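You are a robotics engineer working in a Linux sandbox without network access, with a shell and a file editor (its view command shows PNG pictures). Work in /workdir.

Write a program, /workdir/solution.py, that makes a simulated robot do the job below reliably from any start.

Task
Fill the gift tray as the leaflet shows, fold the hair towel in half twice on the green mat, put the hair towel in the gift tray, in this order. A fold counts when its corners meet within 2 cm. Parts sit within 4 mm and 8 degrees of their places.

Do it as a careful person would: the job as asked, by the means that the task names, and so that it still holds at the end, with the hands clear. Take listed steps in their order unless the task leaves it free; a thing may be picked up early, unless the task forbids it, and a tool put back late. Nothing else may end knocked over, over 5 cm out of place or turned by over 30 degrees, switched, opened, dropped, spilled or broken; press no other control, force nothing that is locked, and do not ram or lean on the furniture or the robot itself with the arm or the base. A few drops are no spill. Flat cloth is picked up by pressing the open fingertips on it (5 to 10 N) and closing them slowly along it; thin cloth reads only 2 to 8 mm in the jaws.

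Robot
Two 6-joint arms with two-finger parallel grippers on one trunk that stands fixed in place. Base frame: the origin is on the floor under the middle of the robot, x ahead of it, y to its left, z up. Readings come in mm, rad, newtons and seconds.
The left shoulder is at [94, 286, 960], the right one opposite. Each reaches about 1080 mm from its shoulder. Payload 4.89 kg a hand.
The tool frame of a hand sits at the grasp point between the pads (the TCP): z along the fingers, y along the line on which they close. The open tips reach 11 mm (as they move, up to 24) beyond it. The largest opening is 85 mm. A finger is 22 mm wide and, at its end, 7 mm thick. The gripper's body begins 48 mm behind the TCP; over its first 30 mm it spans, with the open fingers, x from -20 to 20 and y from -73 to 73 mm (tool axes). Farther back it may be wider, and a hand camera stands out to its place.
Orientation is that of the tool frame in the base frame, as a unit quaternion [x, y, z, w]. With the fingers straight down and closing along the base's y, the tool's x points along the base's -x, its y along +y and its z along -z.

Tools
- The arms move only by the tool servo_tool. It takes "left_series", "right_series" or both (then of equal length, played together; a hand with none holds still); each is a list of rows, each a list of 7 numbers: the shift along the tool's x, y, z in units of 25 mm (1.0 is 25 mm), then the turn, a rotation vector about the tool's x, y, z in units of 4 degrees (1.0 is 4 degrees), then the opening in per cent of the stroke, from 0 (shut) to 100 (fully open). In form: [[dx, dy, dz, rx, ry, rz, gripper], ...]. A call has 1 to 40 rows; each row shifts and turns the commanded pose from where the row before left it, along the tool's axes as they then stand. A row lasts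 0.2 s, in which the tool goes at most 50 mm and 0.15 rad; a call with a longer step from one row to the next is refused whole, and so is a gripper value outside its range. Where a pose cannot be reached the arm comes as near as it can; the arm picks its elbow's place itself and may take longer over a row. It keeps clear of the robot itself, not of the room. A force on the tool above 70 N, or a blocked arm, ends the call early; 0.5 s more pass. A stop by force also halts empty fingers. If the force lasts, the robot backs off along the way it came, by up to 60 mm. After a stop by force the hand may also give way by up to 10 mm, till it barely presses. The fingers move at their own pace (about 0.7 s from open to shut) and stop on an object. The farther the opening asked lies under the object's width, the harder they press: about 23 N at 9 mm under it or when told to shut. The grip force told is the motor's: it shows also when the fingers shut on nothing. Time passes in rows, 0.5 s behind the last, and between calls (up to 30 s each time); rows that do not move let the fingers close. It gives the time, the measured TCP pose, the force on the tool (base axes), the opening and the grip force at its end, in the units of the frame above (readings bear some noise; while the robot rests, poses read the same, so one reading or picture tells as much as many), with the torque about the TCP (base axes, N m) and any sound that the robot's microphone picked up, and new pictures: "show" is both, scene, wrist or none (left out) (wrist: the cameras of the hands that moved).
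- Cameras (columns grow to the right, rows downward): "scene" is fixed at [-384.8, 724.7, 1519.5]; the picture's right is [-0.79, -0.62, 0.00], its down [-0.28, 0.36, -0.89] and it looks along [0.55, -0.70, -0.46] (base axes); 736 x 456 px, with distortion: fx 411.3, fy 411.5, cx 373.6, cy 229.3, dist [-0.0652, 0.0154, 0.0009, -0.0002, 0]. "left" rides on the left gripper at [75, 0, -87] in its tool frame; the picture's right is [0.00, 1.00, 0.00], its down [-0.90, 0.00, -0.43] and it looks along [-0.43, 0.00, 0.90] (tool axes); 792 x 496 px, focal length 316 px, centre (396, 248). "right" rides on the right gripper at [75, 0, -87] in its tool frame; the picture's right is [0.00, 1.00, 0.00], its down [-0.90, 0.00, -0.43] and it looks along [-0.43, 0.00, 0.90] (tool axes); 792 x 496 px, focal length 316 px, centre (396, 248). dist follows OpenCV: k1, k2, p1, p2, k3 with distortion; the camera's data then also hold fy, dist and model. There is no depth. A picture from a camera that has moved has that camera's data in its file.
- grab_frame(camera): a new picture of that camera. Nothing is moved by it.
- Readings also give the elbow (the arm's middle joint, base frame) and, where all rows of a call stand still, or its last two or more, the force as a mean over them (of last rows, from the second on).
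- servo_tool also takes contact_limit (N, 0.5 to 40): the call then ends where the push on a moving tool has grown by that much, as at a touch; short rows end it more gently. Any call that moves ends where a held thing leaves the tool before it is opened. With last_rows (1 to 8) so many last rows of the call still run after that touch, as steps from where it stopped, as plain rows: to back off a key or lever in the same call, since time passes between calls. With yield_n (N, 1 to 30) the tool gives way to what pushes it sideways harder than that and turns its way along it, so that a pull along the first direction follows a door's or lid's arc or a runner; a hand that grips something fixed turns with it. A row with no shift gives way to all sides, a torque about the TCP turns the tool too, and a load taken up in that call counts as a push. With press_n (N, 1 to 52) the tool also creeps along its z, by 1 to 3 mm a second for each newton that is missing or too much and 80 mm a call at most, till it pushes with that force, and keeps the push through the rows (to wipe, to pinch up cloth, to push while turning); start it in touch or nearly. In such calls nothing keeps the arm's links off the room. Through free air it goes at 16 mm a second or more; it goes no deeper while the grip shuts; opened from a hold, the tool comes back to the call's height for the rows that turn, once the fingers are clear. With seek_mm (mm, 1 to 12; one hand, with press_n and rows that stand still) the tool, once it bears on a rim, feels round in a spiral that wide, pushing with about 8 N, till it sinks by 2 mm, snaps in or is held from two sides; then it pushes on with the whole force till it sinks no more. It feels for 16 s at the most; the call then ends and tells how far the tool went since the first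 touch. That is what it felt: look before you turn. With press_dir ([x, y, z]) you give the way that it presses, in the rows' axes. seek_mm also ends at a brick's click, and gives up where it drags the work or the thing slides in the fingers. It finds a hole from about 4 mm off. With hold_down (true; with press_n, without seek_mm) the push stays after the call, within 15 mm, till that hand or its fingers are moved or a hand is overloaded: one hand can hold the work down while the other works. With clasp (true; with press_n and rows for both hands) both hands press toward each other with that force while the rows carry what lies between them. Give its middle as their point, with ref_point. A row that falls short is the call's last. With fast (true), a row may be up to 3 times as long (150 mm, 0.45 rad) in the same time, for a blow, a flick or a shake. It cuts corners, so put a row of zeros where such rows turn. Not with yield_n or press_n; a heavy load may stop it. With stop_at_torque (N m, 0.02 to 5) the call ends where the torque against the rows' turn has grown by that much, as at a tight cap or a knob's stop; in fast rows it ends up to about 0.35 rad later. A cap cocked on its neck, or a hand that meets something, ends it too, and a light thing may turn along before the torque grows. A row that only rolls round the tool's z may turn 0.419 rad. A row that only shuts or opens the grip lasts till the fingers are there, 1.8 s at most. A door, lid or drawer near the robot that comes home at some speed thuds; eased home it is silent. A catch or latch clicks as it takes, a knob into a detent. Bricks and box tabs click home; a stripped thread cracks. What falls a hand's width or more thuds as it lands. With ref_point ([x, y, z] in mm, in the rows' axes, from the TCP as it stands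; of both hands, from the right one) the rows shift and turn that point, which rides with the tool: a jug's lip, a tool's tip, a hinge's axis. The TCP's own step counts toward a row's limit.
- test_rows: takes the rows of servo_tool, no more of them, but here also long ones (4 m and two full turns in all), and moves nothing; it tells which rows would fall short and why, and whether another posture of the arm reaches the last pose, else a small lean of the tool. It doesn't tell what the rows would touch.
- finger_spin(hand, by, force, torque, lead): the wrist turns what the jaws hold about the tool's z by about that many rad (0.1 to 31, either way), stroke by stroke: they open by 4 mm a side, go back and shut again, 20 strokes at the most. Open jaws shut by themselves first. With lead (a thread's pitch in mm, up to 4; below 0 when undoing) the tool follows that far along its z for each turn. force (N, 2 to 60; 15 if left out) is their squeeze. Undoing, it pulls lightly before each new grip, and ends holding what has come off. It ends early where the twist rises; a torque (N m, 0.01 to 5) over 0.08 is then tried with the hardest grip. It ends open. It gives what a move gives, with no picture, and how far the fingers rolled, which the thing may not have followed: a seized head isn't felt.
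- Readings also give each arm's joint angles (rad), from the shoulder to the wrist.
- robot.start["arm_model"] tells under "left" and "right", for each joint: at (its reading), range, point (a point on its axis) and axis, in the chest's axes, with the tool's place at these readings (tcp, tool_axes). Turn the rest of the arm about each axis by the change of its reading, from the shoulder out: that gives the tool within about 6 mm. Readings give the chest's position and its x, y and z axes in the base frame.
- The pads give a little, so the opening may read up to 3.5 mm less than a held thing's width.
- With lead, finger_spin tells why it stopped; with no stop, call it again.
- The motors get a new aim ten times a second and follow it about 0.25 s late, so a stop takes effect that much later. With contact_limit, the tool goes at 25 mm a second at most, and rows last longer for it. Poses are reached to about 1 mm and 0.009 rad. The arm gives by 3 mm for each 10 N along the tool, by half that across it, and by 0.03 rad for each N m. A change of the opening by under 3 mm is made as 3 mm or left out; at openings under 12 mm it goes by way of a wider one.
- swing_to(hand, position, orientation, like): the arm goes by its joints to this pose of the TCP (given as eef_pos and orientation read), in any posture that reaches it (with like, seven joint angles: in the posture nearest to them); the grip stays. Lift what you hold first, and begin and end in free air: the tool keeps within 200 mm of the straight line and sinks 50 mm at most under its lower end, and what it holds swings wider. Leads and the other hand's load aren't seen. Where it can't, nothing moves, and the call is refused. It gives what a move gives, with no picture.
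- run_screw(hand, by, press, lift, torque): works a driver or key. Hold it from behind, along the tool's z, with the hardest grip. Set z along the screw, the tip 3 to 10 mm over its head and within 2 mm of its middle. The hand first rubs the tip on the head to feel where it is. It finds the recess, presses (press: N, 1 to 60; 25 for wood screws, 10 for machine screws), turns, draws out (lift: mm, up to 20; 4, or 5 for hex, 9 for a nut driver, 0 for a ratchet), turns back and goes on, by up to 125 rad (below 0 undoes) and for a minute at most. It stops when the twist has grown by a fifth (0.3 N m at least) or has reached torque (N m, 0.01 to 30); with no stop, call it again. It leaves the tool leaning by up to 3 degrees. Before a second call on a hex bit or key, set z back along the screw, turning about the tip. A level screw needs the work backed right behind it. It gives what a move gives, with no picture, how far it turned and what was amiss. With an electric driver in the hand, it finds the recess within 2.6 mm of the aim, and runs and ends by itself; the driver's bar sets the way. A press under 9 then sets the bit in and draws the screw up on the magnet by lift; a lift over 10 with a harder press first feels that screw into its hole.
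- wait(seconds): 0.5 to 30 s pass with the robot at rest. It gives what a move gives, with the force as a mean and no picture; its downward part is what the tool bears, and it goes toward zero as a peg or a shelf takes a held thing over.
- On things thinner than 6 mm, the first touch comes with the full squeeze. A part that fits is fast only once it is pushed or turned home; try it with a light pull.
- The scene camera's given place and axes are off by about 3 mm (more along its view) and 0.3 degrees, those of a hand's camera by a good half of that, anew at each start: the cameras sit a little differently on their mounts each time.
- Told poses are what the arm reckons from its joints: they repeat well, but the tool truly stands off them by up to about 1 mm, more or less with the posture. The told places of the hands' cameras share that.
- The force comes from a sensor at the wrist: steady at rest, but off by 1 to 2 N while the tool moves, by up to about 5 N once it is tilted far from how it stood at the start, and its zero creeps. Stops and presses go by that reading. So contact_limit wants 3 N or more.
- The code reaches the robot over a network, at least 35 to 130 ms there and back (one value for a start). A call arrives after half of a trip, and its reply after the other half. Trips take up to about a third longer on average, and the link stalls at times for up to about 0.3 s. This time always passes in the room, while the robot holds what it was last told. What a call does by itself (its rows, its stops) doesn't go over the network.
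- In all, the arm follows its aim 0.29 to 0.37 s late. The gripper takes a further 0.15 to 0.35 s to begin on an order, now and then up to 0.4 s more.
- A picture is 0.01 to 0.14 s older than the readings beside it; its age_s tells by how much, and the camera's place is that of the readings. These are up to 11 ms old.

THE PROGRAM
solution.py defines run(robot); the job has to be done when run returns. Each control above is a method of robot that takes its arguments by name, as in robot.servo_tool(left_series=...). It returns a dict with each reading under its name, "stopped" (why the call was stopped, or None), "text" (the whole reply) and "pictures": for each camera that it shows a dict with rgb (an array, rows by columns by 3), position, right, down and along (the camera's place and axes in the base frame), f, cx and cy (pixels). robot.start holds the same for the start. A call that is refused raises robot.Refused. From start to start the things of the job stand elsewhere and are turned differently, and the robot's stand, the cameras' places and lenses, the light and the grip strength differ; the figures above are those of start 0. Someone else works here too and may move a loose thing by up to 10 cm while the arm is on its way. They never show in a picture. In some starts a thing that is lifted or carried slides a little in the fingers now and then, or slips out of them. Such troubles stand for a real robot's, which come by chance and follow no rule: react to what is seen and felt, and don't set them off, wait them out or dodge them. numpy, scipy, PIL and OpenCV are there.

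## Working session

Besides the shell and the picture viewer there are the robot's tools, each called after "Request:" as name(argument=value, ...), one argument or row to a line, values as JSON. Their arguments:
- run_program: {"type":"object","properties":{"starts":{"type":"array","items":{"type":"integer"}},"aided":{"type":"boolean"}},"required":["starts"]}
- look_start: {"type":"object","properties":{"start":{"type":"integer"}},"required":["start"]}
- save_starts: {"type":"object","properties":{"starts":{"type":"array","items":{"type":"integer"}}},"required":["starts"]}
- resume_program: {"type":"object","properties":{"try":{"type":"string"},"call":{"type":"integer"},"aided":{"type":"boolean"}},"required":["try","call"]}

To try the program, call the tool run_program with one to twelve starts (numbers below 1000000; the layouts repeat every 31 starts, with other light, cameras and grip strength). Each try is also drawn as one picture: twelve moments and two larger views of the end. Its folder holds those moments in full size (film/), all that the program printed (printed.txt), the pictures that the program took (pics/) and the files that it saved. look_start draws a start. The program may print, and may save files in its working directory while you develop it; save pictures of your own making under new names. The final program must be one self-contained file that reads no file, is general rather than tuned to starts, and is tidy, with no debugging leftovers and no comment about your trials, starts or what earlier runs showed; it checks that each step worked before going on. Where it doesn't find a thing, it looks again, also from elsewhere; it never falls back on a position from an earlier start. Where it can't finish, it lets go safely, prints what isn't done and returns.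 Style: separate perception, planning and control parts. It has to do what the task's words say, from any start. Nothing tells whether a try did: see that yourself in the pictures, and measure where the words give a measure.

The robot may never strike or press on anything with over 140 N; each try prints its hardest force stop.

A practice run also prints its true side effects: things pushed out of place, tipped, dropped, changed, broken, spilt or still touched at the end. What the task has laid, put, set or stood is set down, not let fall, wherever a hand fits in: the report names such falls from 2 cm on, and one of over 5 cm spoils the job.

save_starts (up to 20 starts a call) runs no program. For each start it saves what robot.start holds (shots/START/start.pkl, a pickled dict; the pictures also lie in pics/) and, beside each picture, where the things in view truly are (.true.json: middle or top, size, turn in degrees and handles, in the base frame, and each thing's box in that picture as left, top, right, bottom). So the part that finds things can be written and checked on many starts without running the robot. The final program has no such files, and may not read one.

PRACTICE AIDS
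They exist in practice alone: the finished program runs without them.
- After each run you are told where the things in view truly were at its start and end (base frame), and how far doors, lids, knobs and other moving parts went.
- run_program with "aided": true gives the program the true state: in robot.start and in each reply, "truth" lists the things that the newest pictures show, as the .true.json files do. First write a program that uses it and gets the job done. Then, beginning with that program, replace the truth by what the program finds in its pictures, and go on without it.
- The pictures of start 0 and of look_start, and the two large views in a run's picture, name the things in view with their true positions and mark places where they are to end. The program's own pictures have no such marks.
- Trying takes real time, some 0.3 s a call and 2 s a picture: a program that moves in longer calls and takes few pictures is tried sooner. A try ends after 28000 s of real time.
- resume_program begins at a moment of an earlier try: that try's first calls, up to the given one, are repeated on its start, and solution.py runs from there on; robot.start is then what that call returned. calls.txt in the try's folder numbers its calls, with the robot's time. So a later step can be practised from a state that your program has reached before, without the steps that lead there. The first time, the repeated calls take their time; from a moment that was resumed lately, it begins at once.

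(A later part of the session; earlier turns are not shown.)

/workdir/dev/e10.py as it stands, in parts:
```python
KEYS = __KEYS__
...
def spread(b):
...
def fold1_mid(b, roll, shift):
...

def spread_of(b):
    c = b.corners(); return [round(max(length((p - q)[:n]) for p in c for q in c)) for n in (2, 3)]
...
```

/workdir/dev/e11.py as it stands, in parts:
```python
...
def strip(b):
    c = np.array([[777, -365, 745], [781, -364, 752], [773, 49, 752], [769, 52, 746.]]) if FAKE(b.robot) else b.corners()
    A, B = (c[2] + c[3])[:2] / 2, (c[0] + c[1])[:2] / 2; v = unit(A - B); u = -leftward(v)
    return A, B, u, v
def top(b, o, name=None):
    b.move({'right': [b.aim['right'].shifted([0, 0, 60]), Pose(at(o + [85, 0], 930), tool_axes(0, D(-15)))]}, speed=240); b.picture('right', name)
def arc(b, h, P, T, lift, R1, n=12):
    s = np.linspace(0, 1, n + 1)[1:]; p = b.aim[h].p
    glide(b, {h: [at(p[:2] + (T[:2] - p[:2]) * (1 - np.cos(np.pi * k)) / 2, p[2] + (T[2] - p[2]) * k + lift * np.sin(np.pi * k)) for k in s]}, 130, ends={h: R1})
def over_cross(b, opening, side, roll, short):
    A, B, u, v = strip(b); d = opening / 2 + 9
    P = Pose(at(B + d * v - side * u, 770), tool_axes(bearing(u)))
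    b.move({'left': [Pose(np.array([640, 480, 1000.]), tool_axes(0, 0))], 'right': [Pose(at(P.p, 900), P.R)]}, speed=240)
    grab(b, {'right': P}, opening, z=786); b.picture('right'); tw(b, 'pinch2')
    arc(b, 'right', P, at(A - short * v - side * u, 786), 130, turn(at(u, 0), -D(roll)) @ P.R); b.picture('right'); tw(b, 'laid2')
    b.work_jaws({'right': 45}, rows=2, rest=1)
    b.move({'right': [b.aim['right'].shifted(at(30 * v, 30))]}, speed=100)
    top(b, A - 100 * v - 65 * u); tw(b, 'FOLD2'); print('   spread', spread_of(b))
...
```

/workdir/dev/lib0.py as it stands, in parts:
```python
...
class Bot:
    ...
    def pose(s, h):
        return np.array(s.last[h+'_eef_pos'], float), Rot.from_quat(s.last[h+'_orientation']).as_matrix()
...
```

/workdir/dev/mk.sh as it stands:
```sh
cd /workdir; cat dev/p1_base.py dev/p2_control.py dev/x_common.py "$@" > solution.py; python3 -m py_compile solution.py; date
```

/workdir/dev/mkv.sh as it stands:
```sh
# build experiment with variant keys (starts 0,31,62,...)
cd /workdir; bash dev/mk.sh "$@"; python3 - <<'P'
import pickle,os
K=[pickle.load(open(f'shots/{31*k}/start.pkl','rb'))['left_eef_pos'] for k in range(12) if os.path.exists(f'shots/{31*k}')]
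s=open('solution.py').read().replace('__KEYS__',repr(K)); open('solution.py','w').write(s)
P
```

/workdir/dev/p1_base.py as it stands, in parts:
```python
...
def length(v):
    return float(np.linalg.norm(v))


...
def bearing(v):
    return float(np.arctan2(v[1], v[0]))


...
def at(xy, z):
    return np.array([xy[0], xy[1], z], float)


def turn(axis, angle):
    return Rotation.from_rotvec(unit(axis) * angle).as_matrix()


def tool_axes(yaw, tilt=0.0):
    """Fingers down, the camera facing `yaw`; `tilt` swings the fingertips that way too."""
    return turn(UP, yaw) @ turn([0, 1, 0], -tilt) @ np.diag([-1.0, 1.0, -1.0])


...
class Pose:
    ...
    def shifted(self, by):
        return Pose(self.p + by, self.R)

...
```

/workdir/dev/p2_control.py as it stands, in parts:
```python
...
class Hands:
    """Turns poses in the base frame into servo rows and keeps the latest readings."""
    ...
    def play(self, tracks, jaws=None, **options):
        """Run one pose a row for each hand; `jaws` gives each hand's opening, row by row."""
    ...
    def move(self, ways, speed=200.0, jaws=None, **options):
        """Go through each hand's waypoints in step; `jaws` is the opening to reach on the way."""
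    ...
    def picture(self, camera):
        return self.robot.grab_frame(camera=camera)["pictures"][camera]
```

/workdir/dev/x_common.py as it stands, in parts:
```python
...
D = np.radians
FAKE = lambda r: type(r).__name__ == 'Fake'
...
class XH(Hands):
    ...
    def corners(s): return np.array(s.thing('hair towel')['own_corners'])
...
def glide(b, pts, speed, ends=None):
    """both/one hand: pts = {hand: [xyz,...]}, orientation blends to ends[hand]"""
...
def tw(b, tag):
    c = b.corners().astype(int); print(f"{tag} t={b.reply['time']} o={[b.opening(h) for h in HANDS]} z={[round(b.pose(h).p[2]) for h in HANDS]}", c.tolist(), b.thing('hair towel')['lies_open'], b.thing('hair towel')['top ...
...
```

View /workdir/view/a.png

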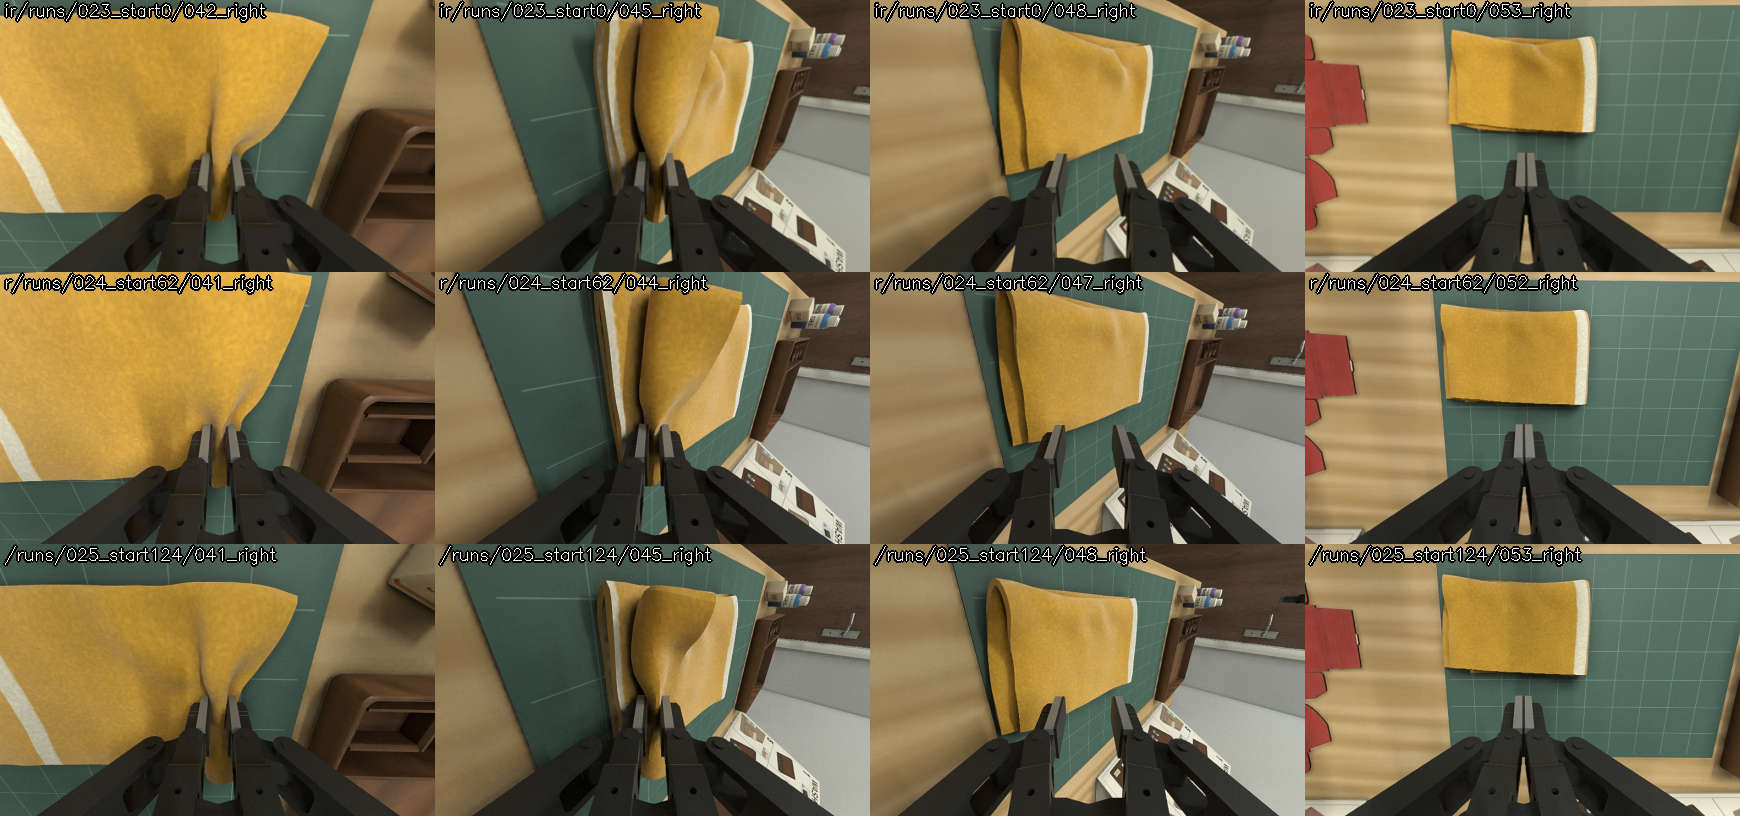

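```bash
cd /workdir
python3 - <<'P'
s=open('dev/e10.py').read()
s=s[:s.index('def spread_of')]
t=open('dev/e11.py').read()
s+=t[:t.index('def over_cross')]
s+='''
def grab2(b, h, P, opening, lean, z=786, rows=8, press=7):
    b.move({h: [Pose(at(P.p, 840), P.R), Pose(at(P.p, z), P.R)]}, jaws={h: opening}, speed=150)
    Hands.play(b, {h: [Pose(at(P.p, z - 5 * (k + 1)), P.R) for k in range(2 if FAKE(b.robot) else 7)]}, contact_limit=4)
    p0 = b.aim[h]; ops = list(np.linspace(opening, 0, rows + 1)[1:]) + [0, 0]; late = [opening] + ops[:-1]
    b.play({h: [p0.shifted(at(lean * (opening - max(o, 10)) / 2, 0)) for o in late]}, {h: ops}, press_n=press)
def over_cross(b, opening, margin, side, roll, short, lean, zl=784):
    A, B, u, v = strip(b); d = opening / 2 + margin; w = -v
    P = Pose(at(A + d * w - side * u, 770), tool_axes(bearing(u)))
    b.move({'left': [Pose(np.array([640, 480, 1000.]), tool_axes(0, 0))], 'right': [Pose(at(P.p, 900), P.R)]}, speed=240)
    grab2(b, 'right', P, opening, lean * w); b.picture('right'); tw(b, 'pinch2'); _, B, _, _ = strip(b)
    arc(b, 'right', P, at(B - short * w - (side - 4) * u, zl), 130, turn(at(u, 0), D(roll)) @ P.R)
    p0 = b.aim['right']; b.play({'right': [p0.shifted([0, 0, z]) for z in (0, 3, 6, 6)]}, {'right': [20, 30, 30, 30]})
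    b.move({'right': [b.aim['right'].shifted(at(40 * w, 8)), b.aim['right'].shifted(at(40 * w, 60))]}, speed=100)
    top(b, B + 100 * v - 65 * u); tw(b, 'FOLD2'); print('   spread', spread_of(b))
    b.move({'right': [Pose(np.array([640, -480, 1000.]), tool_axes(0, 0))]}, speed=240)
    return u, v
def take_spine(b, u, v, side, roll=45, opening=42, depth=8):
    c = b.corners()[:, :2].mean(0) if not FAKE(b.robot) else np.array([780, -360.])
    e = c - side * u + 204 * v; s, k = np.sin(D(roll)), np.cos(D(roll))
    R = turn(at(u, 0), -D(roll)) @ tool_axes(bearing(u)); low = at(k * v, -s)
    z = 742 + (opening / 2 + 7) * s + 21 * k; tip = opening / 2 * k - 21 * s
    b.move({'left': [Pose(at(e + 50 * v, 900), R), Pose(at(e + (20 - tip) * v, z + 8), R)]}, jaws={'left': opening}, speed=240)
    Hands.play(b, {'left': [Pose(at(e + (20 - tip) * v, z + 8 - 4 * k), R) for k in range(1, 5)]}, contact_limit=3); print('touch', z, b.pose('left').p)
    b.move({'left': [b.aim['left'].shifted(at(-(20 + depth) * v, 1))]}, speed=60); b.picture('left')
    p0 = b.aim['left']; ops = list(np.linspace(opening, 0, 7)[1:]) + [0] * 3; late = [opening] + ops[:-1]
    b.play({'left': [p0.shifted(low * (opening - max(o, 12)) / 2 + [0, 0, (opening - max(o, 12)) / 12]) for o in late]}, {'left': ops})
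    b.picture('left'); tw(b, 'pinch3')
def leave(b, v):
    tw(b, 'laid3'); p0 = b.aim['left']; b.play({'left': [p0.shifted([0, 0, z]) for z in (0, 2, 4, 4)]}, {'left': [20, 26, 26, 26]})
    b.move({'left': [b.aim['left'].shifted(at(22 * v, 26)), b.aim['left'].shifted(at(35 * v, 90)), Pose(np.array([900, 235, 930.]), tool_axes(0, D(-8)))]}, speed=100); b.picture('left'); tw(b, 'BAY'); print('   spread', spread_of(b))
def hang(b, u, v, side):
    take_spine(b, u, v, side)
    q = b.aim['left'].p[:2]; bay = np.array([864, 235.]) + (65 - side) * u - 112 * v
    def go(pts, r): glide(b, {'left': pts}, 130, ends={'left': turn(at(u, 0), -D(r)) @ tool_axes(bearing(u))})
    go([at(q - 20 * v, 850), at(q - 40 * v, 960), at(q + 30 * v, 1025)], 10)
    go([at(bay, 1025), at(bay, 985)], 10); b.picture('scene'); tw(b, 'carried')
    go([at(bay + 35 * v, 955), at(bay + 80 * v, 905), at(bay + 180 * v, 800), at(bay + 200 * v, 782)], 45)
    leave(b, v)
def drag(b, u, v, side, z):
    take_spine(b, u, v, side)
    q = b.aim['left'].p[:2]; bay = np.array([864, 235.]) + (65 - side) * u; R = b.aim['left'].R
    glide(b, {'left': [at(q + 10 * v, 795), at([bay[0] + 10, -40], 795), at([bay[0], 50], z), at(bay + 100 * v, z)]}, 100); b.picture('left')
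    glide(b, {'left': [at(bay + 92 * v, 782)]}, 60)
    leave(b, v)
def run(robot):
    b = XH(robot); k = int(np.argmin([length(np.array(robot.start['left_eef_pos']) - q) for q in KEYS])); print('variant', k)
    spread(b); fold1_mid(b, 50, 2)
    if k == 0: hang(b, *over_cross(b, 48, 6, 32, 45, 48, 1), 65)
    if k == 1: hang(b, *over_cross(b, 48, 6, 32, 45, 48, 1), 30)
    if k == 2: drag(b, *over_cross(b, 48, 6, 32, 45, 48, 0), 65, 812)
    if k == 3: hang(b, *over_cross(b, 54, 6, 32, 45, 51, 1), 45)
    if k == 4: drag(b, *over_cross(b, 48, 6, 24, 45, 48, 1), 45, 825)
    if k == 5: hang(b, *over_cross(b, 48, 9, 40, 45, 51, 0), 55)
'''
open('dev/e13.py','w').write(s)
P
bash dev/mkv.sh dev/e13.py; for k in 0 31 62 93 124 155; do python3 dev/fake.py $k 2>&1 | tail -1; done
```

```text
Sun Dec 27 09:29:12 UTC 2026
   spread ([[126, -92, 3], [72, 114, -1], [-115, 113, -1]], [316, 316])
RuntimeError: left out of reach row 11 [ 888.40197285  103.41139428 1025.        ]
   spread ([[126, -92, 3], [72, 114, -1], [-115, 113, -1]], [316, 316])
   spread ([[126, -92, 3], [72, 114, -1], [-115, 113, -1]], [316, 316])
   spread ([[126, -92, 3], [72, 114, -1], [-115, 113, -1]], [316, 316])
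   spread ([[126, -92, 3], [72, 114, -1], [-115, 113, -1]], [316, 316])
```

```bash
cd /workdir; sed -i 's/go(\[at(bay, 1025), at(bay, 985)\], 10)/go([at(bay + 15 * v, 1010), at(bay + 10 * v, 985)], 15)/; s/at(q + 30 \* v, 1025)/at(q + 30 * v, 1012)/' dev/e13.py; bash dev/mkv.sh dev/e13.py; for k in 0 31 93 155; do python3 dev/fake.py $k 2>&1 | tail -1; done
```

```text
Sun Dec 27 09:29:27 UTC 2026
   spread ([[126, -92, 3], [72, 114, -1], [-115, 113, -1]], [316, 316])
   spread ([[126, -92, 3], [72, 114, -1], [-115, 113, -1]], [316, 316])
   spread ([[126, -92, 3], [72, 114, -1], [-115, 113, -1]], [316, 316])
   spread ([[126, -92, 3], [72, 114, -1], [-115, 113, -1]], [316, 316])
```

Request:
run_program(
  starts=[0,31,62,93,124,155],
  aided=true,
)

```text
start 0: the program ran to its end; ended at 118 s after 49 calls; force stops 0; side effects: none; picture: runs/026_start0/film.png
truly, at the start (base frame, mm): mini shampoo middle [654.0, 365.0, 782.0], turned 115.0 degrees; mini conditioner middle [629.0, 277.0, 782.0], turned 74.0 degrees; mini shower gel middle [655.0, 218.0, 782.0], turned -85.0 degrees; wrapped soap middle [635.0, 143.0, 760.0], turned 158.0 degrees; hair towel middle [795.0, -185.0, 762.0], its own corners [[793.0, -189.0, 746.0], [919.0, -281.0, 749.0], [865.0, -75.0, 745.0], [678.0, -76.0, 745.0]], 38% lying open; green mat top [775.0, -155.0, 742.0], turned -90.0 degrees; gift tray top [864.0, 235.0, 745.0], turned 180.0 degrees; gift tray middle [830.0, 235.0, 757.0], turned 180.0 degrees
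truly, at the end (base frame, mm): mini shampoo middle [654.0, 365.0, 782.0], turned 115.0 degrees; mini conditioner middle [629.0, 277.0, 782.0], turned 74.0 degrees; mini shower gel middle [655.0, 218.0, 782.0], turned -85.0 degrees; wrapped soap middle [635.0, 143.0, 760.0], turned 158.0 degrees; hair towel middle [870.0, 229.0, 758.0], its own corners [[912.0, 121.0, 748.0], [919.0, 113.0, 755.0], [938.0, 133.0, 758.0], [941.0, 149.0, 766.0]], 26% lying open; green mat top [775.0, -155.0, 742.0], turned -90.0 degrees; gift tray top [865.0, 239.0, 745.0], turned -180.0 degrees; gift tray middle [831.0, 239.0, 757.0], turned -180.0 degrees; red mailer left inner wall middle [733.0, -561.0, 741.0], turned to -0.0 degrees (shut 90.0, open 0.0); red mailer left wall top middle [733.0, -590.0, 741.0], turned to -0.0 degrees (shut 90.0, open 0.0); red mailer left front ear middle [656.0, -628.0, 741.0], turned to -0.0 degrees (shut 90.0, open 0.0); red mailer left outer wall middle [733.0, -620.0, 741.0], turned to -0.0 degrees (shut 90.0, open 0.0); gift leaflet middle [1113.0, -10.0, 873.0], turned -89.0 degrees; red mailer left back ear middle [809.0, -628.0, 741.0], turned to 0.0 degrees (shut 90.0, open 0.0); red mailer front wall middle [655.0, -735.0, 741.0], turned to 0.0 degrees (shut 90.0, open 0.0); red mailer middle [733.0, -735.0, 741.0], turned -90.0 degrees
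truly, parts that move: red mailer left inner wall turns from 90 (shut) to 0 (open) degrees: -0 at the start, -0 to -0 on the way, -0 at the end; red mailer left wall top turns from 90 (shut) to 0 (open) degrees: -0 at the start, -0 to -0 on the way, -0 at the end; red mailer left lid wing turns from 90 (shut) to 0 (open) degrees: 0 at the start, 0 to 0 on the way, 0 at the end; red mailer left back ear turns from 90 (shut) to 0 (open) degrees: 0 at the start, 0 to 0 on the way, 0 at the end; red mailer left outer wall turns from 90 (shut) to 0 (open) degrees: -0 at the start, -0 to -0 on the way, -0 at the end; red mailer left front ear turns from 90 (shut) to 0 (open) degrees: -0 at the start, -0 to -0 on the way, -0 at the end; red mailer lid turns from 90 (shut) to 0 (open) degrees: -0 at the start, -0 to -0 on the way, -0 at the end; red mailer back wall turns from 90 (shut) to 0 (open) degrees: -0 at the start, -0 to -0 on the way, -0 at the end
variant 0
flat t=37.3 o=[30.0, 30.4] z=[950, 1021] [[656, -378, 749], [932, -360, 746], [916, 40, 754], [649, 38, 745]] 1.0 754.0
laid1 t=60.4 o=[6.0, 4.4] z=[767, 766] [[781, -375, 745], [784, -372, 752], [771, 42, 756], [768, 42, 746]] 0.51 759.0
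FOLD1 t=68.5 o=[15.9, 16.4] z=[950, 1019] [[781, -374, 745], [784, -372, 752], [772, 42, 756], [768, 41, 746]] 0.51 756.0
pinch2 t=76.9 o=[15.9, 9.6] z=[1001, 772] [[786, -367, 745], [789, -364, 752], [764, 14, 759], [768, 6, 744]] 0.48 769.0
FOLD2 t=88.0 o=[15.9, 30.4] z=[1001, 930] [[787, -364, 745], [790, -362, 750], [797, -367, 754], [795, -347, 764]] 0.27 777.0
   spread ([[3, 2, 5], [10, -3, 9], [8, 17, 19]], [20, 27])
touch 776.6482322781409 [ 720.1 -138.   776.8]
pinch3 t=101.0 o=[11.2, 30.4] z=[771, 1000] [[787, -363, 745], [790, -361, 750], [797, -357, 754], [796, -336, 763]] 0.28 778.0
carried t=108.5 o=[10.8, 30.4] z=[985, 1000] [[906, 95, 778], [912, 85, 783], [934, 100, 787], [948, 112, 806]] 0.08 975.0
laid3 t=112.1 o=[10.4, 30.4] z=[784, 1000] [[911, 116, 748], [918, 109, 755], [937, 129, 758], [940, 145, 766]] 0.25 780.0
BAY t=118.2 o=[26.4, 30.4] z=[928, 1000] [[912, 121, 748], [919, 113, 755], [938, 133, 758], [941, 149, 766]] 0.26 778.0
   spread ([[7, -8, 7], [26, 12, 10], [29, 28, 18]], [42, 44])

start 31: the program ran to its end; ended at 115 s after 49 calls; force stops 0; side effects: none; picture: runs/026_start31/film.png
truly, at the start (base frame, mm): mini shampoo middle [654.0, 365.0, 782.0], turned 115.0 degrees; mini conditioner middle [629.0, 277.0, 782.0], turned 74.0 degrees; mini shower gel middle [655.0, 218.0, 782.0], turned -85.0 degrees; wrapped soap middle [635.0, 143.0, 760.0], turned 158.0 degrees; hair towel middle [795.0, -185.0, 762.0], its own corners [[793.0, -189.0, 746.0], [919.0, -281.0, 749.0], [865.0, -75.0, 745.0], [678.0, -76.0, 745.0]], 38% lying open; green mat top [775.0, -155.0, 742.0], turned -90.0 degrees; gift tray top [864.0, 235.0, 745.0], turned 180.0 degrees; gift tray middle [830.0, 235.0, 757.0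], turned 180.0 degrees
truly, at the end (base frame, mm): mini shampoo middle [654.0, 365.0, 782.0], turned 115.0 degrees; mini conditioner middle [629.0, 277.0, 782.0], turned 74.0 degrees; mini shower gel middle [655.0, 218.0, 782.0], turned -85.0 degrees; hair towel middle [887.0, 222.0, 757.0], its own corners [[959.0, 120.0, 748.0], [959.0, 116.0, 754.0], [959.0, 135.0, 761.0], [963.0, 161.0, 779.0]], 26% lying open; green mat top [775.0, -155.0, 742.0], turned -90.0 degrees; gift tray top [865.0, 240.0, 745.0], turned -180.0 degrees; gift tray middle [831.0, 240.0, 757.0], turned -180.0 degrees; red mailer left inner wall middle [733.0, -561.0, 741.0], turned to -0.0 degrees (shut 90.0, open 0.0); red mailer left wall top middle [733.0, -590.0, 741.0], turned to -0.0 degrees (shut 90.0, open 0.0); red mailer left front ear middle [656.0, -628.0, 741.0], turned to -0.0 degrees (shut 90.0, open 0.0); red mailer left outer wall middle [733.0, -620.0, 741.0], turned to -0.0 degrees (shut 90.0, open 0.0); gift leaflet middle [1113.0, -10.0, 873.0], turned -89.0 degrees; red mailer left back ear middle [809.0, -628.0, 741.0], turned to 0.0 degrees (shut 90.0, open 0.0); red mailer front wall middle [655.0, -735.0, 741.0], turned to 0.0 degrees (shut 90.0, open 0.0); red mailer middle [733.0, -735.0, 741.0], turned -90.0 degrees; red mailer left lid wing middle [888.0, -639.0, 741.0], turned to 0.0 degrees (shut 90.0, open 0.0)
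truly, parts that move: red mailer left inner wall turns from 90 (shut) to 0 (open) degrees: -0 at the start, -0 to -0 on the way, -0 at the end; red mailer left wall top turns from 90 (shut) to 0 (open) degrees: -0 at the start, -0 to -0 on the way, -0 at the end; red mailer left lid wing turns from 90 (shut) to 0 (open) degrees: 0 at the start, 0 to 0 on the way, 0 at the end; red mailer left back ear turns from 90 (shut) to 0 (open) degrees: 0 at the start, 0 to 0 on the way, 0 at the end; red mailer left outer wall turns from 90 (shut) to 0 (open) degrees: -0 at the start, -0 to -0 on the way, -0 at the end; red mailer left front ear turns from 90 (shut) to 0 (open) degrees: -0 at the start, -0 to -0 on the way, -0 at the end; red mailer back wall turns from 90 (shut) to 0 (open) degrees: -0 at the start, -0 to -0 on the way, -0 at the end; red mailer front wall turns from 90 (shut) to 0 (open) degrees: 0 at the start, 0 to 0 on the way, 0 at the end
variant 1
flat t=30.9 o=[30.1, 30.4] z=[952, 1021] [[659, -371, 747], [934, -347, 746], [918, 50, 751], [646, 43, 745]] 0.99 752.0
laid1 t=54.3 o=[4.0, 4.0] z=[766, 766] [[784, -367, 745], [787, -361, 752], [769, 50, 754], [763, 50, 745]] 0.51 759.0
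FOLD1 t=62.6 o=[16.1, 16.1] z=[950, 1020] [[784, -367, 745], [787, -361, 752], [770, 50, 755], [763, 50, 745]] 0.51 760.0
pinch2 t=73.0 o=[16.1, 8.4] z=[1000, 773] [[787, -360, 745], [790, -354, 752], [762, 23, 752], [767, 16, 745]] 0.48 770.0
FOLD2 t=84.4 o=[16.1, 30.1] z=[1000, 930] [[788, -358, 745], [791, -352, 749], [795, -357, 754], [794, -337, 764]] 0.27 779.0
   spread ([[3, 6, 4], [7, 1, 9], [6, 21, 19]], [22, 29])
touch 776.6482322781409 [ 752.1 -128.5  777.2]
pinch3 t=97.2 o=[8.7, 30.1] z=[771, 1000] [[788, -358, 745], [791, -352, 750], [800, -346, 755], [800, -320, 763]] 0.27 782.0
carried t=104.9 o=[8.1, 30.1] z=[986, 1000] [[957, 110, 772], [958, 100, 779], [958, 116, 788], [962, 118, 812]] 0.08 979.0
laid3 t=108.5 o=[7.1, 30.1] z=[784, 1000] [[957, 114, 748], [957, 110, 758], [957, 130, 762], [962, 156, 779]] 0.26 782.0
BAY t=114.5 o=[25.7, 30.1] z=[928, 1000] [[959, 120, 748], [959, 116, 754], [959, 135, 761], [963, 161, 779]] 0.26 779.0
   spread ([[0, -4, 6], [0, 15, 13], [4, 41, 31]], [45, 52])

start 62: the program ran to its end; ended at 116 s after 48 calls; force stops 0; side effects: none; picture: runs/026_start62/film.png
truly, at the start (base frame, mm): mini shampoo middle [654.0, 365.0, 782.0], turned 115.0 degrees; mini conditioner middle [629.0, 277.0, 782.0], turned 74.0 degrees; mini shower gel middle [655.0, 218.0, 782.0], turned -85.0 degrees; wrapped soap middle [635.0, 143.0, 760.0], turned 158.0 degrees; hair towel middle [795.0, -185.0, 762.0], its own corners [[793.0, -189.0, 746.0], [919.0, -281.0, 749.0], [865.0, -75.0, 745.0], [678.0, -76.0, 745.0]], 38% lying open; green mat top [775.0, -155.0, 742.0], turned -90.0 degrees; gift tray top [864.0, 235.0, 745.0], turned 180.0 degrees; gift tray middle [830.0, 235.0, 757.0],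 turned 180.0 degrees; red mailer left inner wall middle [733.0, -561.0, 741.0], turned to -0.0 degrees (shut 90.0, open 0.0)
truly, at the end (base frame, mm): mini shampoo middle [654.0, 365.0, 782.0], turned 115.0 degrees; mini conditioner middle [629.0, 277.0, 782.0], turned 74.0 degrees; mini shower gel middle [655.0, 218.0, 782.0], turned -85.0 degrees; wrapped soap middle [635.0, 143.0, 760.0], turned 158.0 degrees; hair towel middle [860.0, 234.0, 756.0], its own corners [[915.0, 122.0, 748.0], [917.0, 124.0, 757.0], [930.0, 142.0, 759.0], [931.0, 160.0, 766.0]], 28% lying open; green mat top [775.0, -155.0, 742.0], turned -90.0 degrees; gift tray top [864.0, 235.0, 745.0], turned 180.0 degrees; gift tray middle [830.0, 235.0, 757.0], turned 180.0 degrees; red mailer left inner wall middle [733.0, -561.0, 741.0], turned to -0.0 degrees (shut 90.0, open 0.0); red mailer left wall top middle [733.0, -590.0, 741.0], turned to -0.0 degrees (shut 90.0, open 0.0); red mailer left front ear middle [656.0, -628.0, 741.0], turned to -0.0 degrees (shut 90.0, open 0.0); red mailer left outer wall middle [733.0, -620.0, 741.0], turned to -0.0 degrees (shut 90.0, open 0.0); gift leaflet middle [1113.0, -10.0, 873.0], turned -89.0 degrees; red mailer left back ear middle [809.0, -628.0, 741.0], turned to 0.0 degrees (shut 90.0, open 0.0); red mailer front wall middle [655.0, -735.0, 741.0], turned to 0.0 degrees (shut 90.0, open 0.0); red mailer middle [733.0, -735.0, 741.0], turned -90.0 degrees
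truly, parts that move: red mailer left inner wall turns from 90 (shut) to 0 (open) degrees: -0 at the start, -0 to -0 on the way, -0 at the end; red mailer left wall top turns from 90 (shut) to 0 (open) degrees: -0 at the start, -0 to -0 on the way, -0 at the end; red mailer left lid wing turns from 90 (shut) to 0 (open) degrees: 0 at the start, 0 to 0 on the way, 0 at the end; red mailer left back ear turns from 90 (shut) to 0 (open) degrees: 0 at the start, 0 to 0 on the way, 0 at the end; red mailer left outer wall turns from 90 (shut) to 0 (open) degrees: -0 at the start, -0 to -0 on the way, -0 at the end; red mailer left front ear turns from 90 (shut) to 0 (open) degrees: -0 at the start, -0 to -0 on the way, -0 at the end; red mailer lid turns from 90 (shut) to 0 (open) degrees: -0 at the start, -0 to -0 on the way, -0 at the end; red mailer front wall turns from 90 (shut) to 0 (open) degrees: 0 at the start, 0 to 0 on the way, 0 at the end
variant 2
flat t=34.8 o=[29.7, 30.0] z=[948, 1020] [[658, -369, 747], [932, -350, 749], [921, 49, 747], [649, 46, 745]] 0.99 750.0
laid1 t=57.9 o=[4.1, 4.9] z=[766, 766] [[781, -366, 745], [785, -360, 756], [773, 51, 753], [767, 51, 746]] 0.51 758.0
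FOLD1 t=66.2 o=[15.9, 15.9] z=[950, 1019] [[781, -366, 745], [785, -360, 755], [774, 51, 753], [767, 50, 746]] 0.51 756.0
pinch2 t=76.6 o=[15.9, 9.2] z=[999, 774] [[788, -344, 745], [792, -338, 756], [771, 38, 751], [766, 30, 744]] 0.47 773.0
FOLD2 t=88.0 o=[15.9, 30.0] z=[999, 930] [[790, -341, 745], [795, -337, 751], [802, -339, 756], [800, -321, 765]] 0.27 777.0
   spread ([[5, 4, 6], [12, 2, 11], [10, 20, 20]], [22, 30])
touch 776.6482322781409 [ 725.8 -112.5  776.7]
pinch3 t=100.4 o=[11.6, 30.0] z=[771, 1000] [[790, -337, 745], [795, -332, 753], [803, -328, 756], [801, -308, 764]] 0.28 779.0
laid3 t=109.8 o=[10.8, 30.0] z=[785, 1000] [[915, 122, 748], [917, 123, 757], [930, 142, 759], [931, 160, 766]] 0.27 780.0
BAY t=115.7 o=[25.9, 30.0] z=[928, 1000] [[915, 122, 748], [917, 124, 757], [930, 142, 759], [931, 160, 766]] 0.28 776.0
   spread ([[2, 2, 9], [15, 20, 11], [16, 38, 18]], [41, 45])

start 93: the program ran to its end; ended at 114 s after 49 calls; force stops 0; side effects: none; picture: runs/026_start93/film.png
truly, at the start (base frame, mm): mini shampoo middle [654.0, 365.0, 782.0], turned 115.0 degrees; mini conditioner middle [629.0, 277.0, 782.0], turned 74.0 degrees; mini shower gel middle [655.0, 218.0, 782.0], turned -85.0 degrees; wrapped soap middle [635.0, 143.0, 760.0], turned 158.0 degrees; hair towel middle [795.0, -185.0, 762.0], its own corners [[793.0, -189.0, 746.0], [919.0, -281.0, 749.0], [865.0, -75.0, 745.0], [678.0, -76.0, 745.0]], 38% lying open; green mat top [775.0, -155.0, 742.0], turned -90.0 degrees; gift tray top [864.0, 235.0, 745.0], turned 180.0 degrees; gift tray middle [830.0, 235.0, 757.0], turned 180.0 degrees
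truly, at the end (base frame, mm): wrapped soap middle [635.0, 143.0, 760.0], turned 158.0 degrees; hair towel middle [875.0, 234.0, 761.0], its own corners [[933.0, 140.0, 748.0], [929.0, 133.0, 753.0], [941.0, 137.0, 758.0], [951.0, 157.0, 764.0]], 25% lying open; green mat top [775.0, -155.0, 742.0], turned -90.0 degrees; gift tray top [865.0, 239.0, 745.0], turned -180.0 degrees; gift tray middle [831.0, 239.0, 757.0], turned -180.0 degrees; red mailer left inner wall middle [733.0, -561.0, 741.0], turned to -0.0 degrees (shut 90.0, open 0.0); red mailer left wall top middle [733.0, -590.0, 741.0], turned to -0.0 degrees (shut 90.0, open 0.0); red mailer left front ear middle [656.0, -628.0, 741.0], turned to -0.0 degrees (shut 90.0, open 0.0); red mailer left outer wall middle [733.0, -620.0, 741.0], turned to -0.0 degrees (shut 90.0, open 0.0); gift leaflet middle [1113.0, -10.0, 873.0], turned -89.0 degrees; red mailer left back ear middle [809.0, -628.0, 741.0], turned to 0.0 degrees (shut 90.0, open 0.0); red mailer front wall middle [655.0, -735.0, 741.0], turned to 0.0 degrees (shut 90.0, open 0.0); red mailer middle [733.0, -735.0, 741.0], turned -90.0 degrees; red mailer left lid wing middle [888.0, -639.0, 741.0], turned to 0.0 degrees (shut 90.0, open 0.0); red mailer back wall middle [811.0, -735.0, 741.0], turned to -0.0 degrees (shut 90.0, open 0.0); red mailer lid middle [887.0, -735.0, 741.0], turned to -0.0 degrees (shut 90.0, open 0.0)
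truly, parts that move: red mailer left inner wall turns from 90 (shut) to 0 (open) degrees: -0 at the start, -0 to -0 on the way, -0 at the end; red mailer left wall top turns from 90 (shut) to 0 (open) degrees: -0 at the start, -0 to -0 on the way, -0 at the end; red mailer left lid wing turns from 90 (shut) to 0 (open) degrees: 0 at the start, 0 to 0 on the way, 0 at the end; red mailer left back ear turns from 90 (shut) to 0 (open) degrees: 0 at the start, 0 to 0 on the way, 0 at the end; red mailer left outer wall turns from 90 (shut) to 0 (open) degrees: -0 at the start, -0 to -0 on the way, -0 at the end; red mailer left front ear turns from 90 (shut) to 0 (open) degrees: -0 at the start, -0 to -0 on the way, -0 at the end; red mailer lid turns from 90 (shut) to 0 (open) degrees: -0 at the start, -0 to -0 on the way, -0 at the end; red mailer back wall turns from 90 (shut) to 0 (open) degrees: -0 at the start, -0 to -0 on the way, -0 at the end
variant 3
flat t=33.7 o=[29.7, 30.0] z=[950, 1020] [[659, -373, 745], [934, -351, 746], [921, 49, 745], [650, 43, 745]] 0.99 751.0
laid1 t=54.8 o=[3.9, 3.6] z=[767, 765] [[785, -370, 745], [788, -361, 752], [773, 49, 751], [768, 47, 746]] 0.51 760.0
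FOLD1 t=62.6 o=[16.0, 15.7] z=[948, 1020] [[785, -370, 745], [788, -361, 752], [773, 49, 751], [768, 46, 746]] 0.51 763.0
pinch2 t=72.6 o=[16.0, 10.1] z=[998, 771] [[787, -362, 745], [791, -353, 752], [774, 11, 747], [769, 4, 744]] 0.47 772.0
FOLD2 t=84.3 o=[16.0, 30.5] z=[998, 930] [[789, -359, 745], [792, -350, 751], [797, -361, 754], [797, -339, 763]] 0.27 779.0
   spread ([[3, 9, 6], [8, -2, 9], [8, 20, 18]], [22, 28])
touch 776.6482322781409 [ 741.  -130.7  776.9]
pinch3 t=97.0 o=[7.6, 30.5] z=[771, 1000] [[789, -358, 745], [792, -349, 750], [800, -351, 756], [799, -327, 763]] 0.27 780.0
carried t=104.7 o=[7.3, 30.5] z=[984, 1000] [[933, 132, 748], [930, 118, 752], [942, 118, 775], [954, 114, 808]] 0.07 977.0
laid3 t=108.2 o=[6.7, 30.5] z=[783, 1000] [[931, 136, 748], [927, 128, 753], [939, 133, 758], [949, 152, 764]] 0.24 785.0
BAY t=114.2 o=[25.5, 30.5] z=[928, 999] [[933, 140, 748], [929, 133, 753], [941, 137, 758], [951, 157, 764]] 0.25 785.0
   spread ([[-4, -7, 5], [8, -3, 10], [18, 17, 16]], [33, 34])

start 124: the program ran to its end; ended at 111 s after 48 calls; force stops 0; side effects: none; picture: runs/026_start124/film.png
truly, at the start (base frame, mm): mini shampoo middle [654.0, 365.0, 782.0], turned 115.0 degrees; mini conditioner middle [629.0, 277.0, 782.0], turned 74.0 degrees; mini shower gel middle [655.0, 218.0, 782.0], turned -85.0 degrees; wrapped soap middle [635.0, 143.0, 760.0], turned 158.0 degrees; hair towel middle [795.0, -185.0, 762.0], its own corners [[793.0, -189.0, 746.0], [919.0, -281.0, 749.0], [865.0, -75.0, 745.0], [678.0, -76.0, 745.0]], 38% lying open; green mat top [775.0, -155.0, 742.0], turned -90.0 degrees; gift tray top [864.0, 235.0, 745.0], turned 180.0 degrees; gift tray middle [830.0, 235.0, 757.0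], turned 180.0 degrees
truly, at the end (base frame, mm): mini shampoo middle [654.0, 365.0, 782.0], turned 115.0 degrees; mini conditioner middle [629.0, 277.0, 782.0], turned 74.0 degrees; mini shower gel middle [655.0, 218.0, 782.0], turned -85.0 degrees; wrapped soap middle [635.0, 143.0, 760.0], turned 158.0 degrees; hair towel middle [867.0, 244.0, 757.0], its own corners [[926.0, 133.0, 748.0], [928.0, 134.0, 754.0], [934.0, 151.0, 758.0], [936.0, 172.0, 765.0]], 27% lying open; green mat top [775.0, -155.0, 742.0], turned -90.0 degrees; gift tray top [865.0, 237.0, 745.0], turned -180.0 degrees; gift tray middle [831.0, 237.0, 757.0], turned -180.0 degrees; red mailer left inner wall middle [733.0, -561.0, 741.0], turned to -0.0 degrees (shut 90.0, open 0.0); red mailer left wall top middle [733.0, -590.0, 741.0], turned to -0.0 degrees (shut 90.0, open 0.0); red mailer left front ear middle [656.0, -628.0, 741.0], turned to -0.0 degrees (shut 90.0, open 0.0); red mailer left outer wall middle [733.0, -620.0, 741.0], turned to -0.0 degrees (shut 90.0, open 0.0); gift leaflet middle [1113.0, -10.0, 873.0], turned -89.0 degrees; red mailer left back ear middle [809.0, -628.0, 741.0], turned to 0.0 degrees (shut 90.0, open 0.0); red mailer front wall middle [655.0, -735.0, 741.0], turned to 0.0 degrees (shut 90.0, open 0.0); red mailer middle [733.0, -735.0, 741.0], turned -90.0 degrees
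truly, parts that move: red mailer left inner wall turns from 90 (shut) to 0 (open) degrees: -0 at the start, -0 to -0 on the way, -0 at the end; red mailer left wall top turns from 90 (shut) to 0 (open) degrees: -0 at the start, -0 to -0 on the way, -0 at the end; red mailer left lid wing turns from 90 (shut) to 0 (open) degrees: 0 at the start, 0 to 0 on the way, 0 at the end; red mailer left back ear turns from 90 (shut) to 0 (open) degrees: 0 at the start, 0 to 0 on the way, 0 at the end; red mailer left outer wall turns from 90 (shut) to 0 (open) degrees: -0 at the start, -0 to -0 on the way, -0 at the end; red mailer left front ear turns from 90 (shut) to 0 (open) degrees: -0 at the start, -0 to -0 on the way, -0 at the end; red mailer lid turns from 90 (shut) to 0 (open) degrees: -0 at the start, -0 to -0 on the way, -0 at the end; red mailer back wall turns from 90 (shut) to 0 (open) degrees: -0 at the start, -0 to -0 on the way, -0 at the end
variant 4
flat t=31.2 o=[30.4, 29.7] z=[950, 1021] [[659, -371, 747], [934, -358, 746], [920, 43, 753], [647, 44, 745]] 1.0 753.0
laid1 t=52.7 o=[4.4, 4.8] z=[767, 766] [[780, -368, 745], [785, -363, 752], [770, 46, 757], [765, 49, 746]] 0.51 759.0
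FOLD1 t=60.8 o=[16.5, 16.1] z=[949, 1019] [[780, -368, 745], [786, -363, 752], [771, 46, 756], [765, 49, 745]] 0.51 756.0
pinch2 t=70.0 o=[16.5, 10.3] z=[998, 774] [[783, -363, 745], [789, -358, 752], [775, 17, 747], [770, 14, 743]] 0.49 767.0
FOLD2 t=82.0 o=[16.5, 29.9] z=[998, 929] [[784, -359, 745], [790, -354, 749], [794, -358, 754], [791, -338, 763]] 0.27 775.0
   spread ([[6, 5, 4], [10, 1, 9], [7, 21, 18]], [22, 29])
touch 776.6482322781409 [ 736.2 -128.8  776.5]
pinch3 t=95.6 o=[9.7, 29.9] z=[770, 1000] [[785, -358, 745], [791, -353, 750], [796, -349, 754], [794, -325, 762]] 0.28 778.0
laid3 t=105.2 o=[8.4, 29.9] z=[784, 1000] [[925, 131, 748], [927, 132, 754], [933, 149, 758], [935, 170, 765]] 0.25 782.0
BAY t=111.2 o=[26.4, 29.9] z=[928, 1000] [[926, 133, 748], [928, 134, 754], [934, 151, 758], [936, 172, 765]] 0.27 776.0
   spread ([[2, 1, 6], [8, 18, 10], [10, 39, 17]], [40, 44])

start 155: the program ran to its end; ended at 116 s after 49 calls; force stops 0; side effects: none; picture: runs/026_start155/film.png
truly, at the start (base frame, mm): mini shampoo middle [654.0, 365.0, 782.0], turned 115.0 degrees; mini conditioner middle [629.0, 277.0, 782.0], turned 74.0 degrees; mini shower gel middle [655.0, 218.0, 782.0], turned -85.0 degrees; wrapped soap middle [635.0, 143.0, 760.0], turned 158.0 degrees; hair towel middle [795.0, -185.0, 762.0], its own corners [[793.0, -189.0, 746.0], [919.0, -281.0, 749.0], [865.0, -75.0, 745.0], [678.0, -76.0, 745.0]], 38% lying open; green mat top [775.0, -155.0, 742.0], turned -90.0 degrees; gift tray top [864.0, 235.0, 745.0], turned 180.0 degrees; gift tray middle [830.0, 235.0, 757.0], turned 180.0 degrees
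truly, at the end (base frame, mm): wrapped soap middle [635.0, 143.0, 760.0], turned 158.0 degrees; hair towel middle [877.0, 223.0, 757.0], its own corners [[948.0, 120.0, 748.0], [945.0, 113.0, 757.0], [947.0, 130.0, 761.0], [950.0, 153.0, 764.0]], 27% lying open; green mat top [775.0, -155.0, 742.0], turned -90.0 degrees; gift tray top [865.0, 239.0, 745.0], turned -180.0 degrees; gift tray middle [831.0, 238.0, 757.0], turned -180.0 degrees; red mailer left inner wall middle [733.0, -561.0, 741.0], turned to -0.0 degrees (shut 90.0, open 0.0); red mailer left wall top middle [733.0, -590.0, 741.0], turned to -0.0 degrees (shut 90.0, open 0.0); red mailer left front ear middle [656.0, -628.0, 741.0], turned to -0.0 degrees (shut 90.0, open 0.0); red mailer left outer wall middle [733.0, -620.0, 741.0], turned to -0.0 degrees (shut 90.0, open 0.0); gift leaflet middle [1113.0, -10.0, 873.0], turned -89.0 degrees; red mailer left back ear middle [809.0, -628.0, 741.0], turned to 0.0 degrees (shut 90.0, open 0.0); red mailer front wall middle [655.0, -735.0, 741.0], turned to 0.0 degrees (shut 90.0, open 0.0); red mailer middle [733.0, -735.0, 741.0], turned -90.0 degrees; red mailer left lid wing middle [888.0, -639.0, 741.0], turned to 0.0 degrees (shut 90.0, open 0.0); red mailer back wall middle [811.0, -735.0, 741.0], turned to -0.0 degrees (shut 90.0, open 0.0); red mailer lid middle [887.0, -735.0, 741.0], turned to -0.0 degrees (shut 90.0, open 0.0)
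truly, parts that move: red mailer left inner wall turns from 90 (shut) to 0 (open) degrees: -0 at the start, -0 to -0 on the way, -0 at the end; red mailer left wall top turns from 90 (shut) to 0 (open) degrees: -0 at the start, -0 to -0 on the way, -0 at the end; red mailer left lid wing turns from 90 (shut) to 0 (open) degrees: 0 at the start, 0 to 0 on the way, 0 at the end; red mailer left back ear turns from 90 (shut) to 0 (open) degrees: 0 at the start, 0 to 0 on the way, 0 at the end; red mailer left outer wall turns from 90 (shut) to 0 (open) degrees: -0 at the start, -0 to -0 on the way, -0 at the end; red mailer left front ear turns from 90 (shut) to 0 (open) degrees: -0 at the start, -0 to -0 on the way, -0 at the end; red mailer lid turns from 90 (shut) to 0 (open) degrees: -0 at the start, -0 to -0 on the way, -0 at the end; red mailer back wall turns from 90 (shut) to 0 (open) degrees: -0 at the start, -0 to -0 on the way, -0 at the end
variant 5
flat t=37.2 o=[30.4, 30.4] z=[951, 1018] [[656, -371, 746], [932, -363, 745], [928, 41, 745], [655, 45, 745]] 1.0 750.0
laid1 t=58.4 o=[4.0, 4.0] z=[766, 768] [[776, -371, 745], [783, -367, 751], [780, 46, 751], [772, 46, 746]] 0.51 762.0
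FOLD1 t=66.5 o=[16.0, 16.0] z=[949, 1020] [[777, -371, 745], [784, -367, 750], [778, 46, 751], [771, 46, 746]] 0.51 757.0
pinch2 t=76.3 o=[16.0, 8.8] z=[999, 772] [[783, -351, 745], [789, -346, 750], [779, 32, 749], [772, 31, 744]] 0.48 771.0
FOLD2 t=87.3 o=[16.0, 30.4] z=[999, 930] [[784, -346, 745], [791, -342, 749], [794, -347, 757], [793, -325, 762]] 0.28 778.0
   spread ([[7, 4, 4], [10, -1, 12], [9, 21, 17]], [23, 28])
touch 776.6482322781409 [ 731.8 -116.7  777.9]
pinch3 t=99.9 o=[8.1, 30.4] z=[773, 1001] [[784, -345, 745], [791, -341, 749], [796, -337, 757], [795, -312, 762]] 0.27 779.0
carried t=107.4 o=[7.2, 30.4] z=[986, 1001] [[945, 110, 773], [942, 98, 780], [944, 112, 790], [950, 119, 810]] 0.08 980.0
laid3 t=111.0 o=[6.8, 30.4] z=[784, 1001] [[946, 115, 748], [942, 108, 759], [944, 125, 762], [948, 149, 764]] 0.26 782.0
BAY t=116.4 o=[26.4, 30.4] z=[929, 1001] [[948, 120, 748], [945, 113, 757], [947, 130, 761], [950, 153, 764]] 0.27 778.0
   spread ([[-3, -7, 9], [-1, 10, 13], [2, 33, 16]], [40, 41])
```

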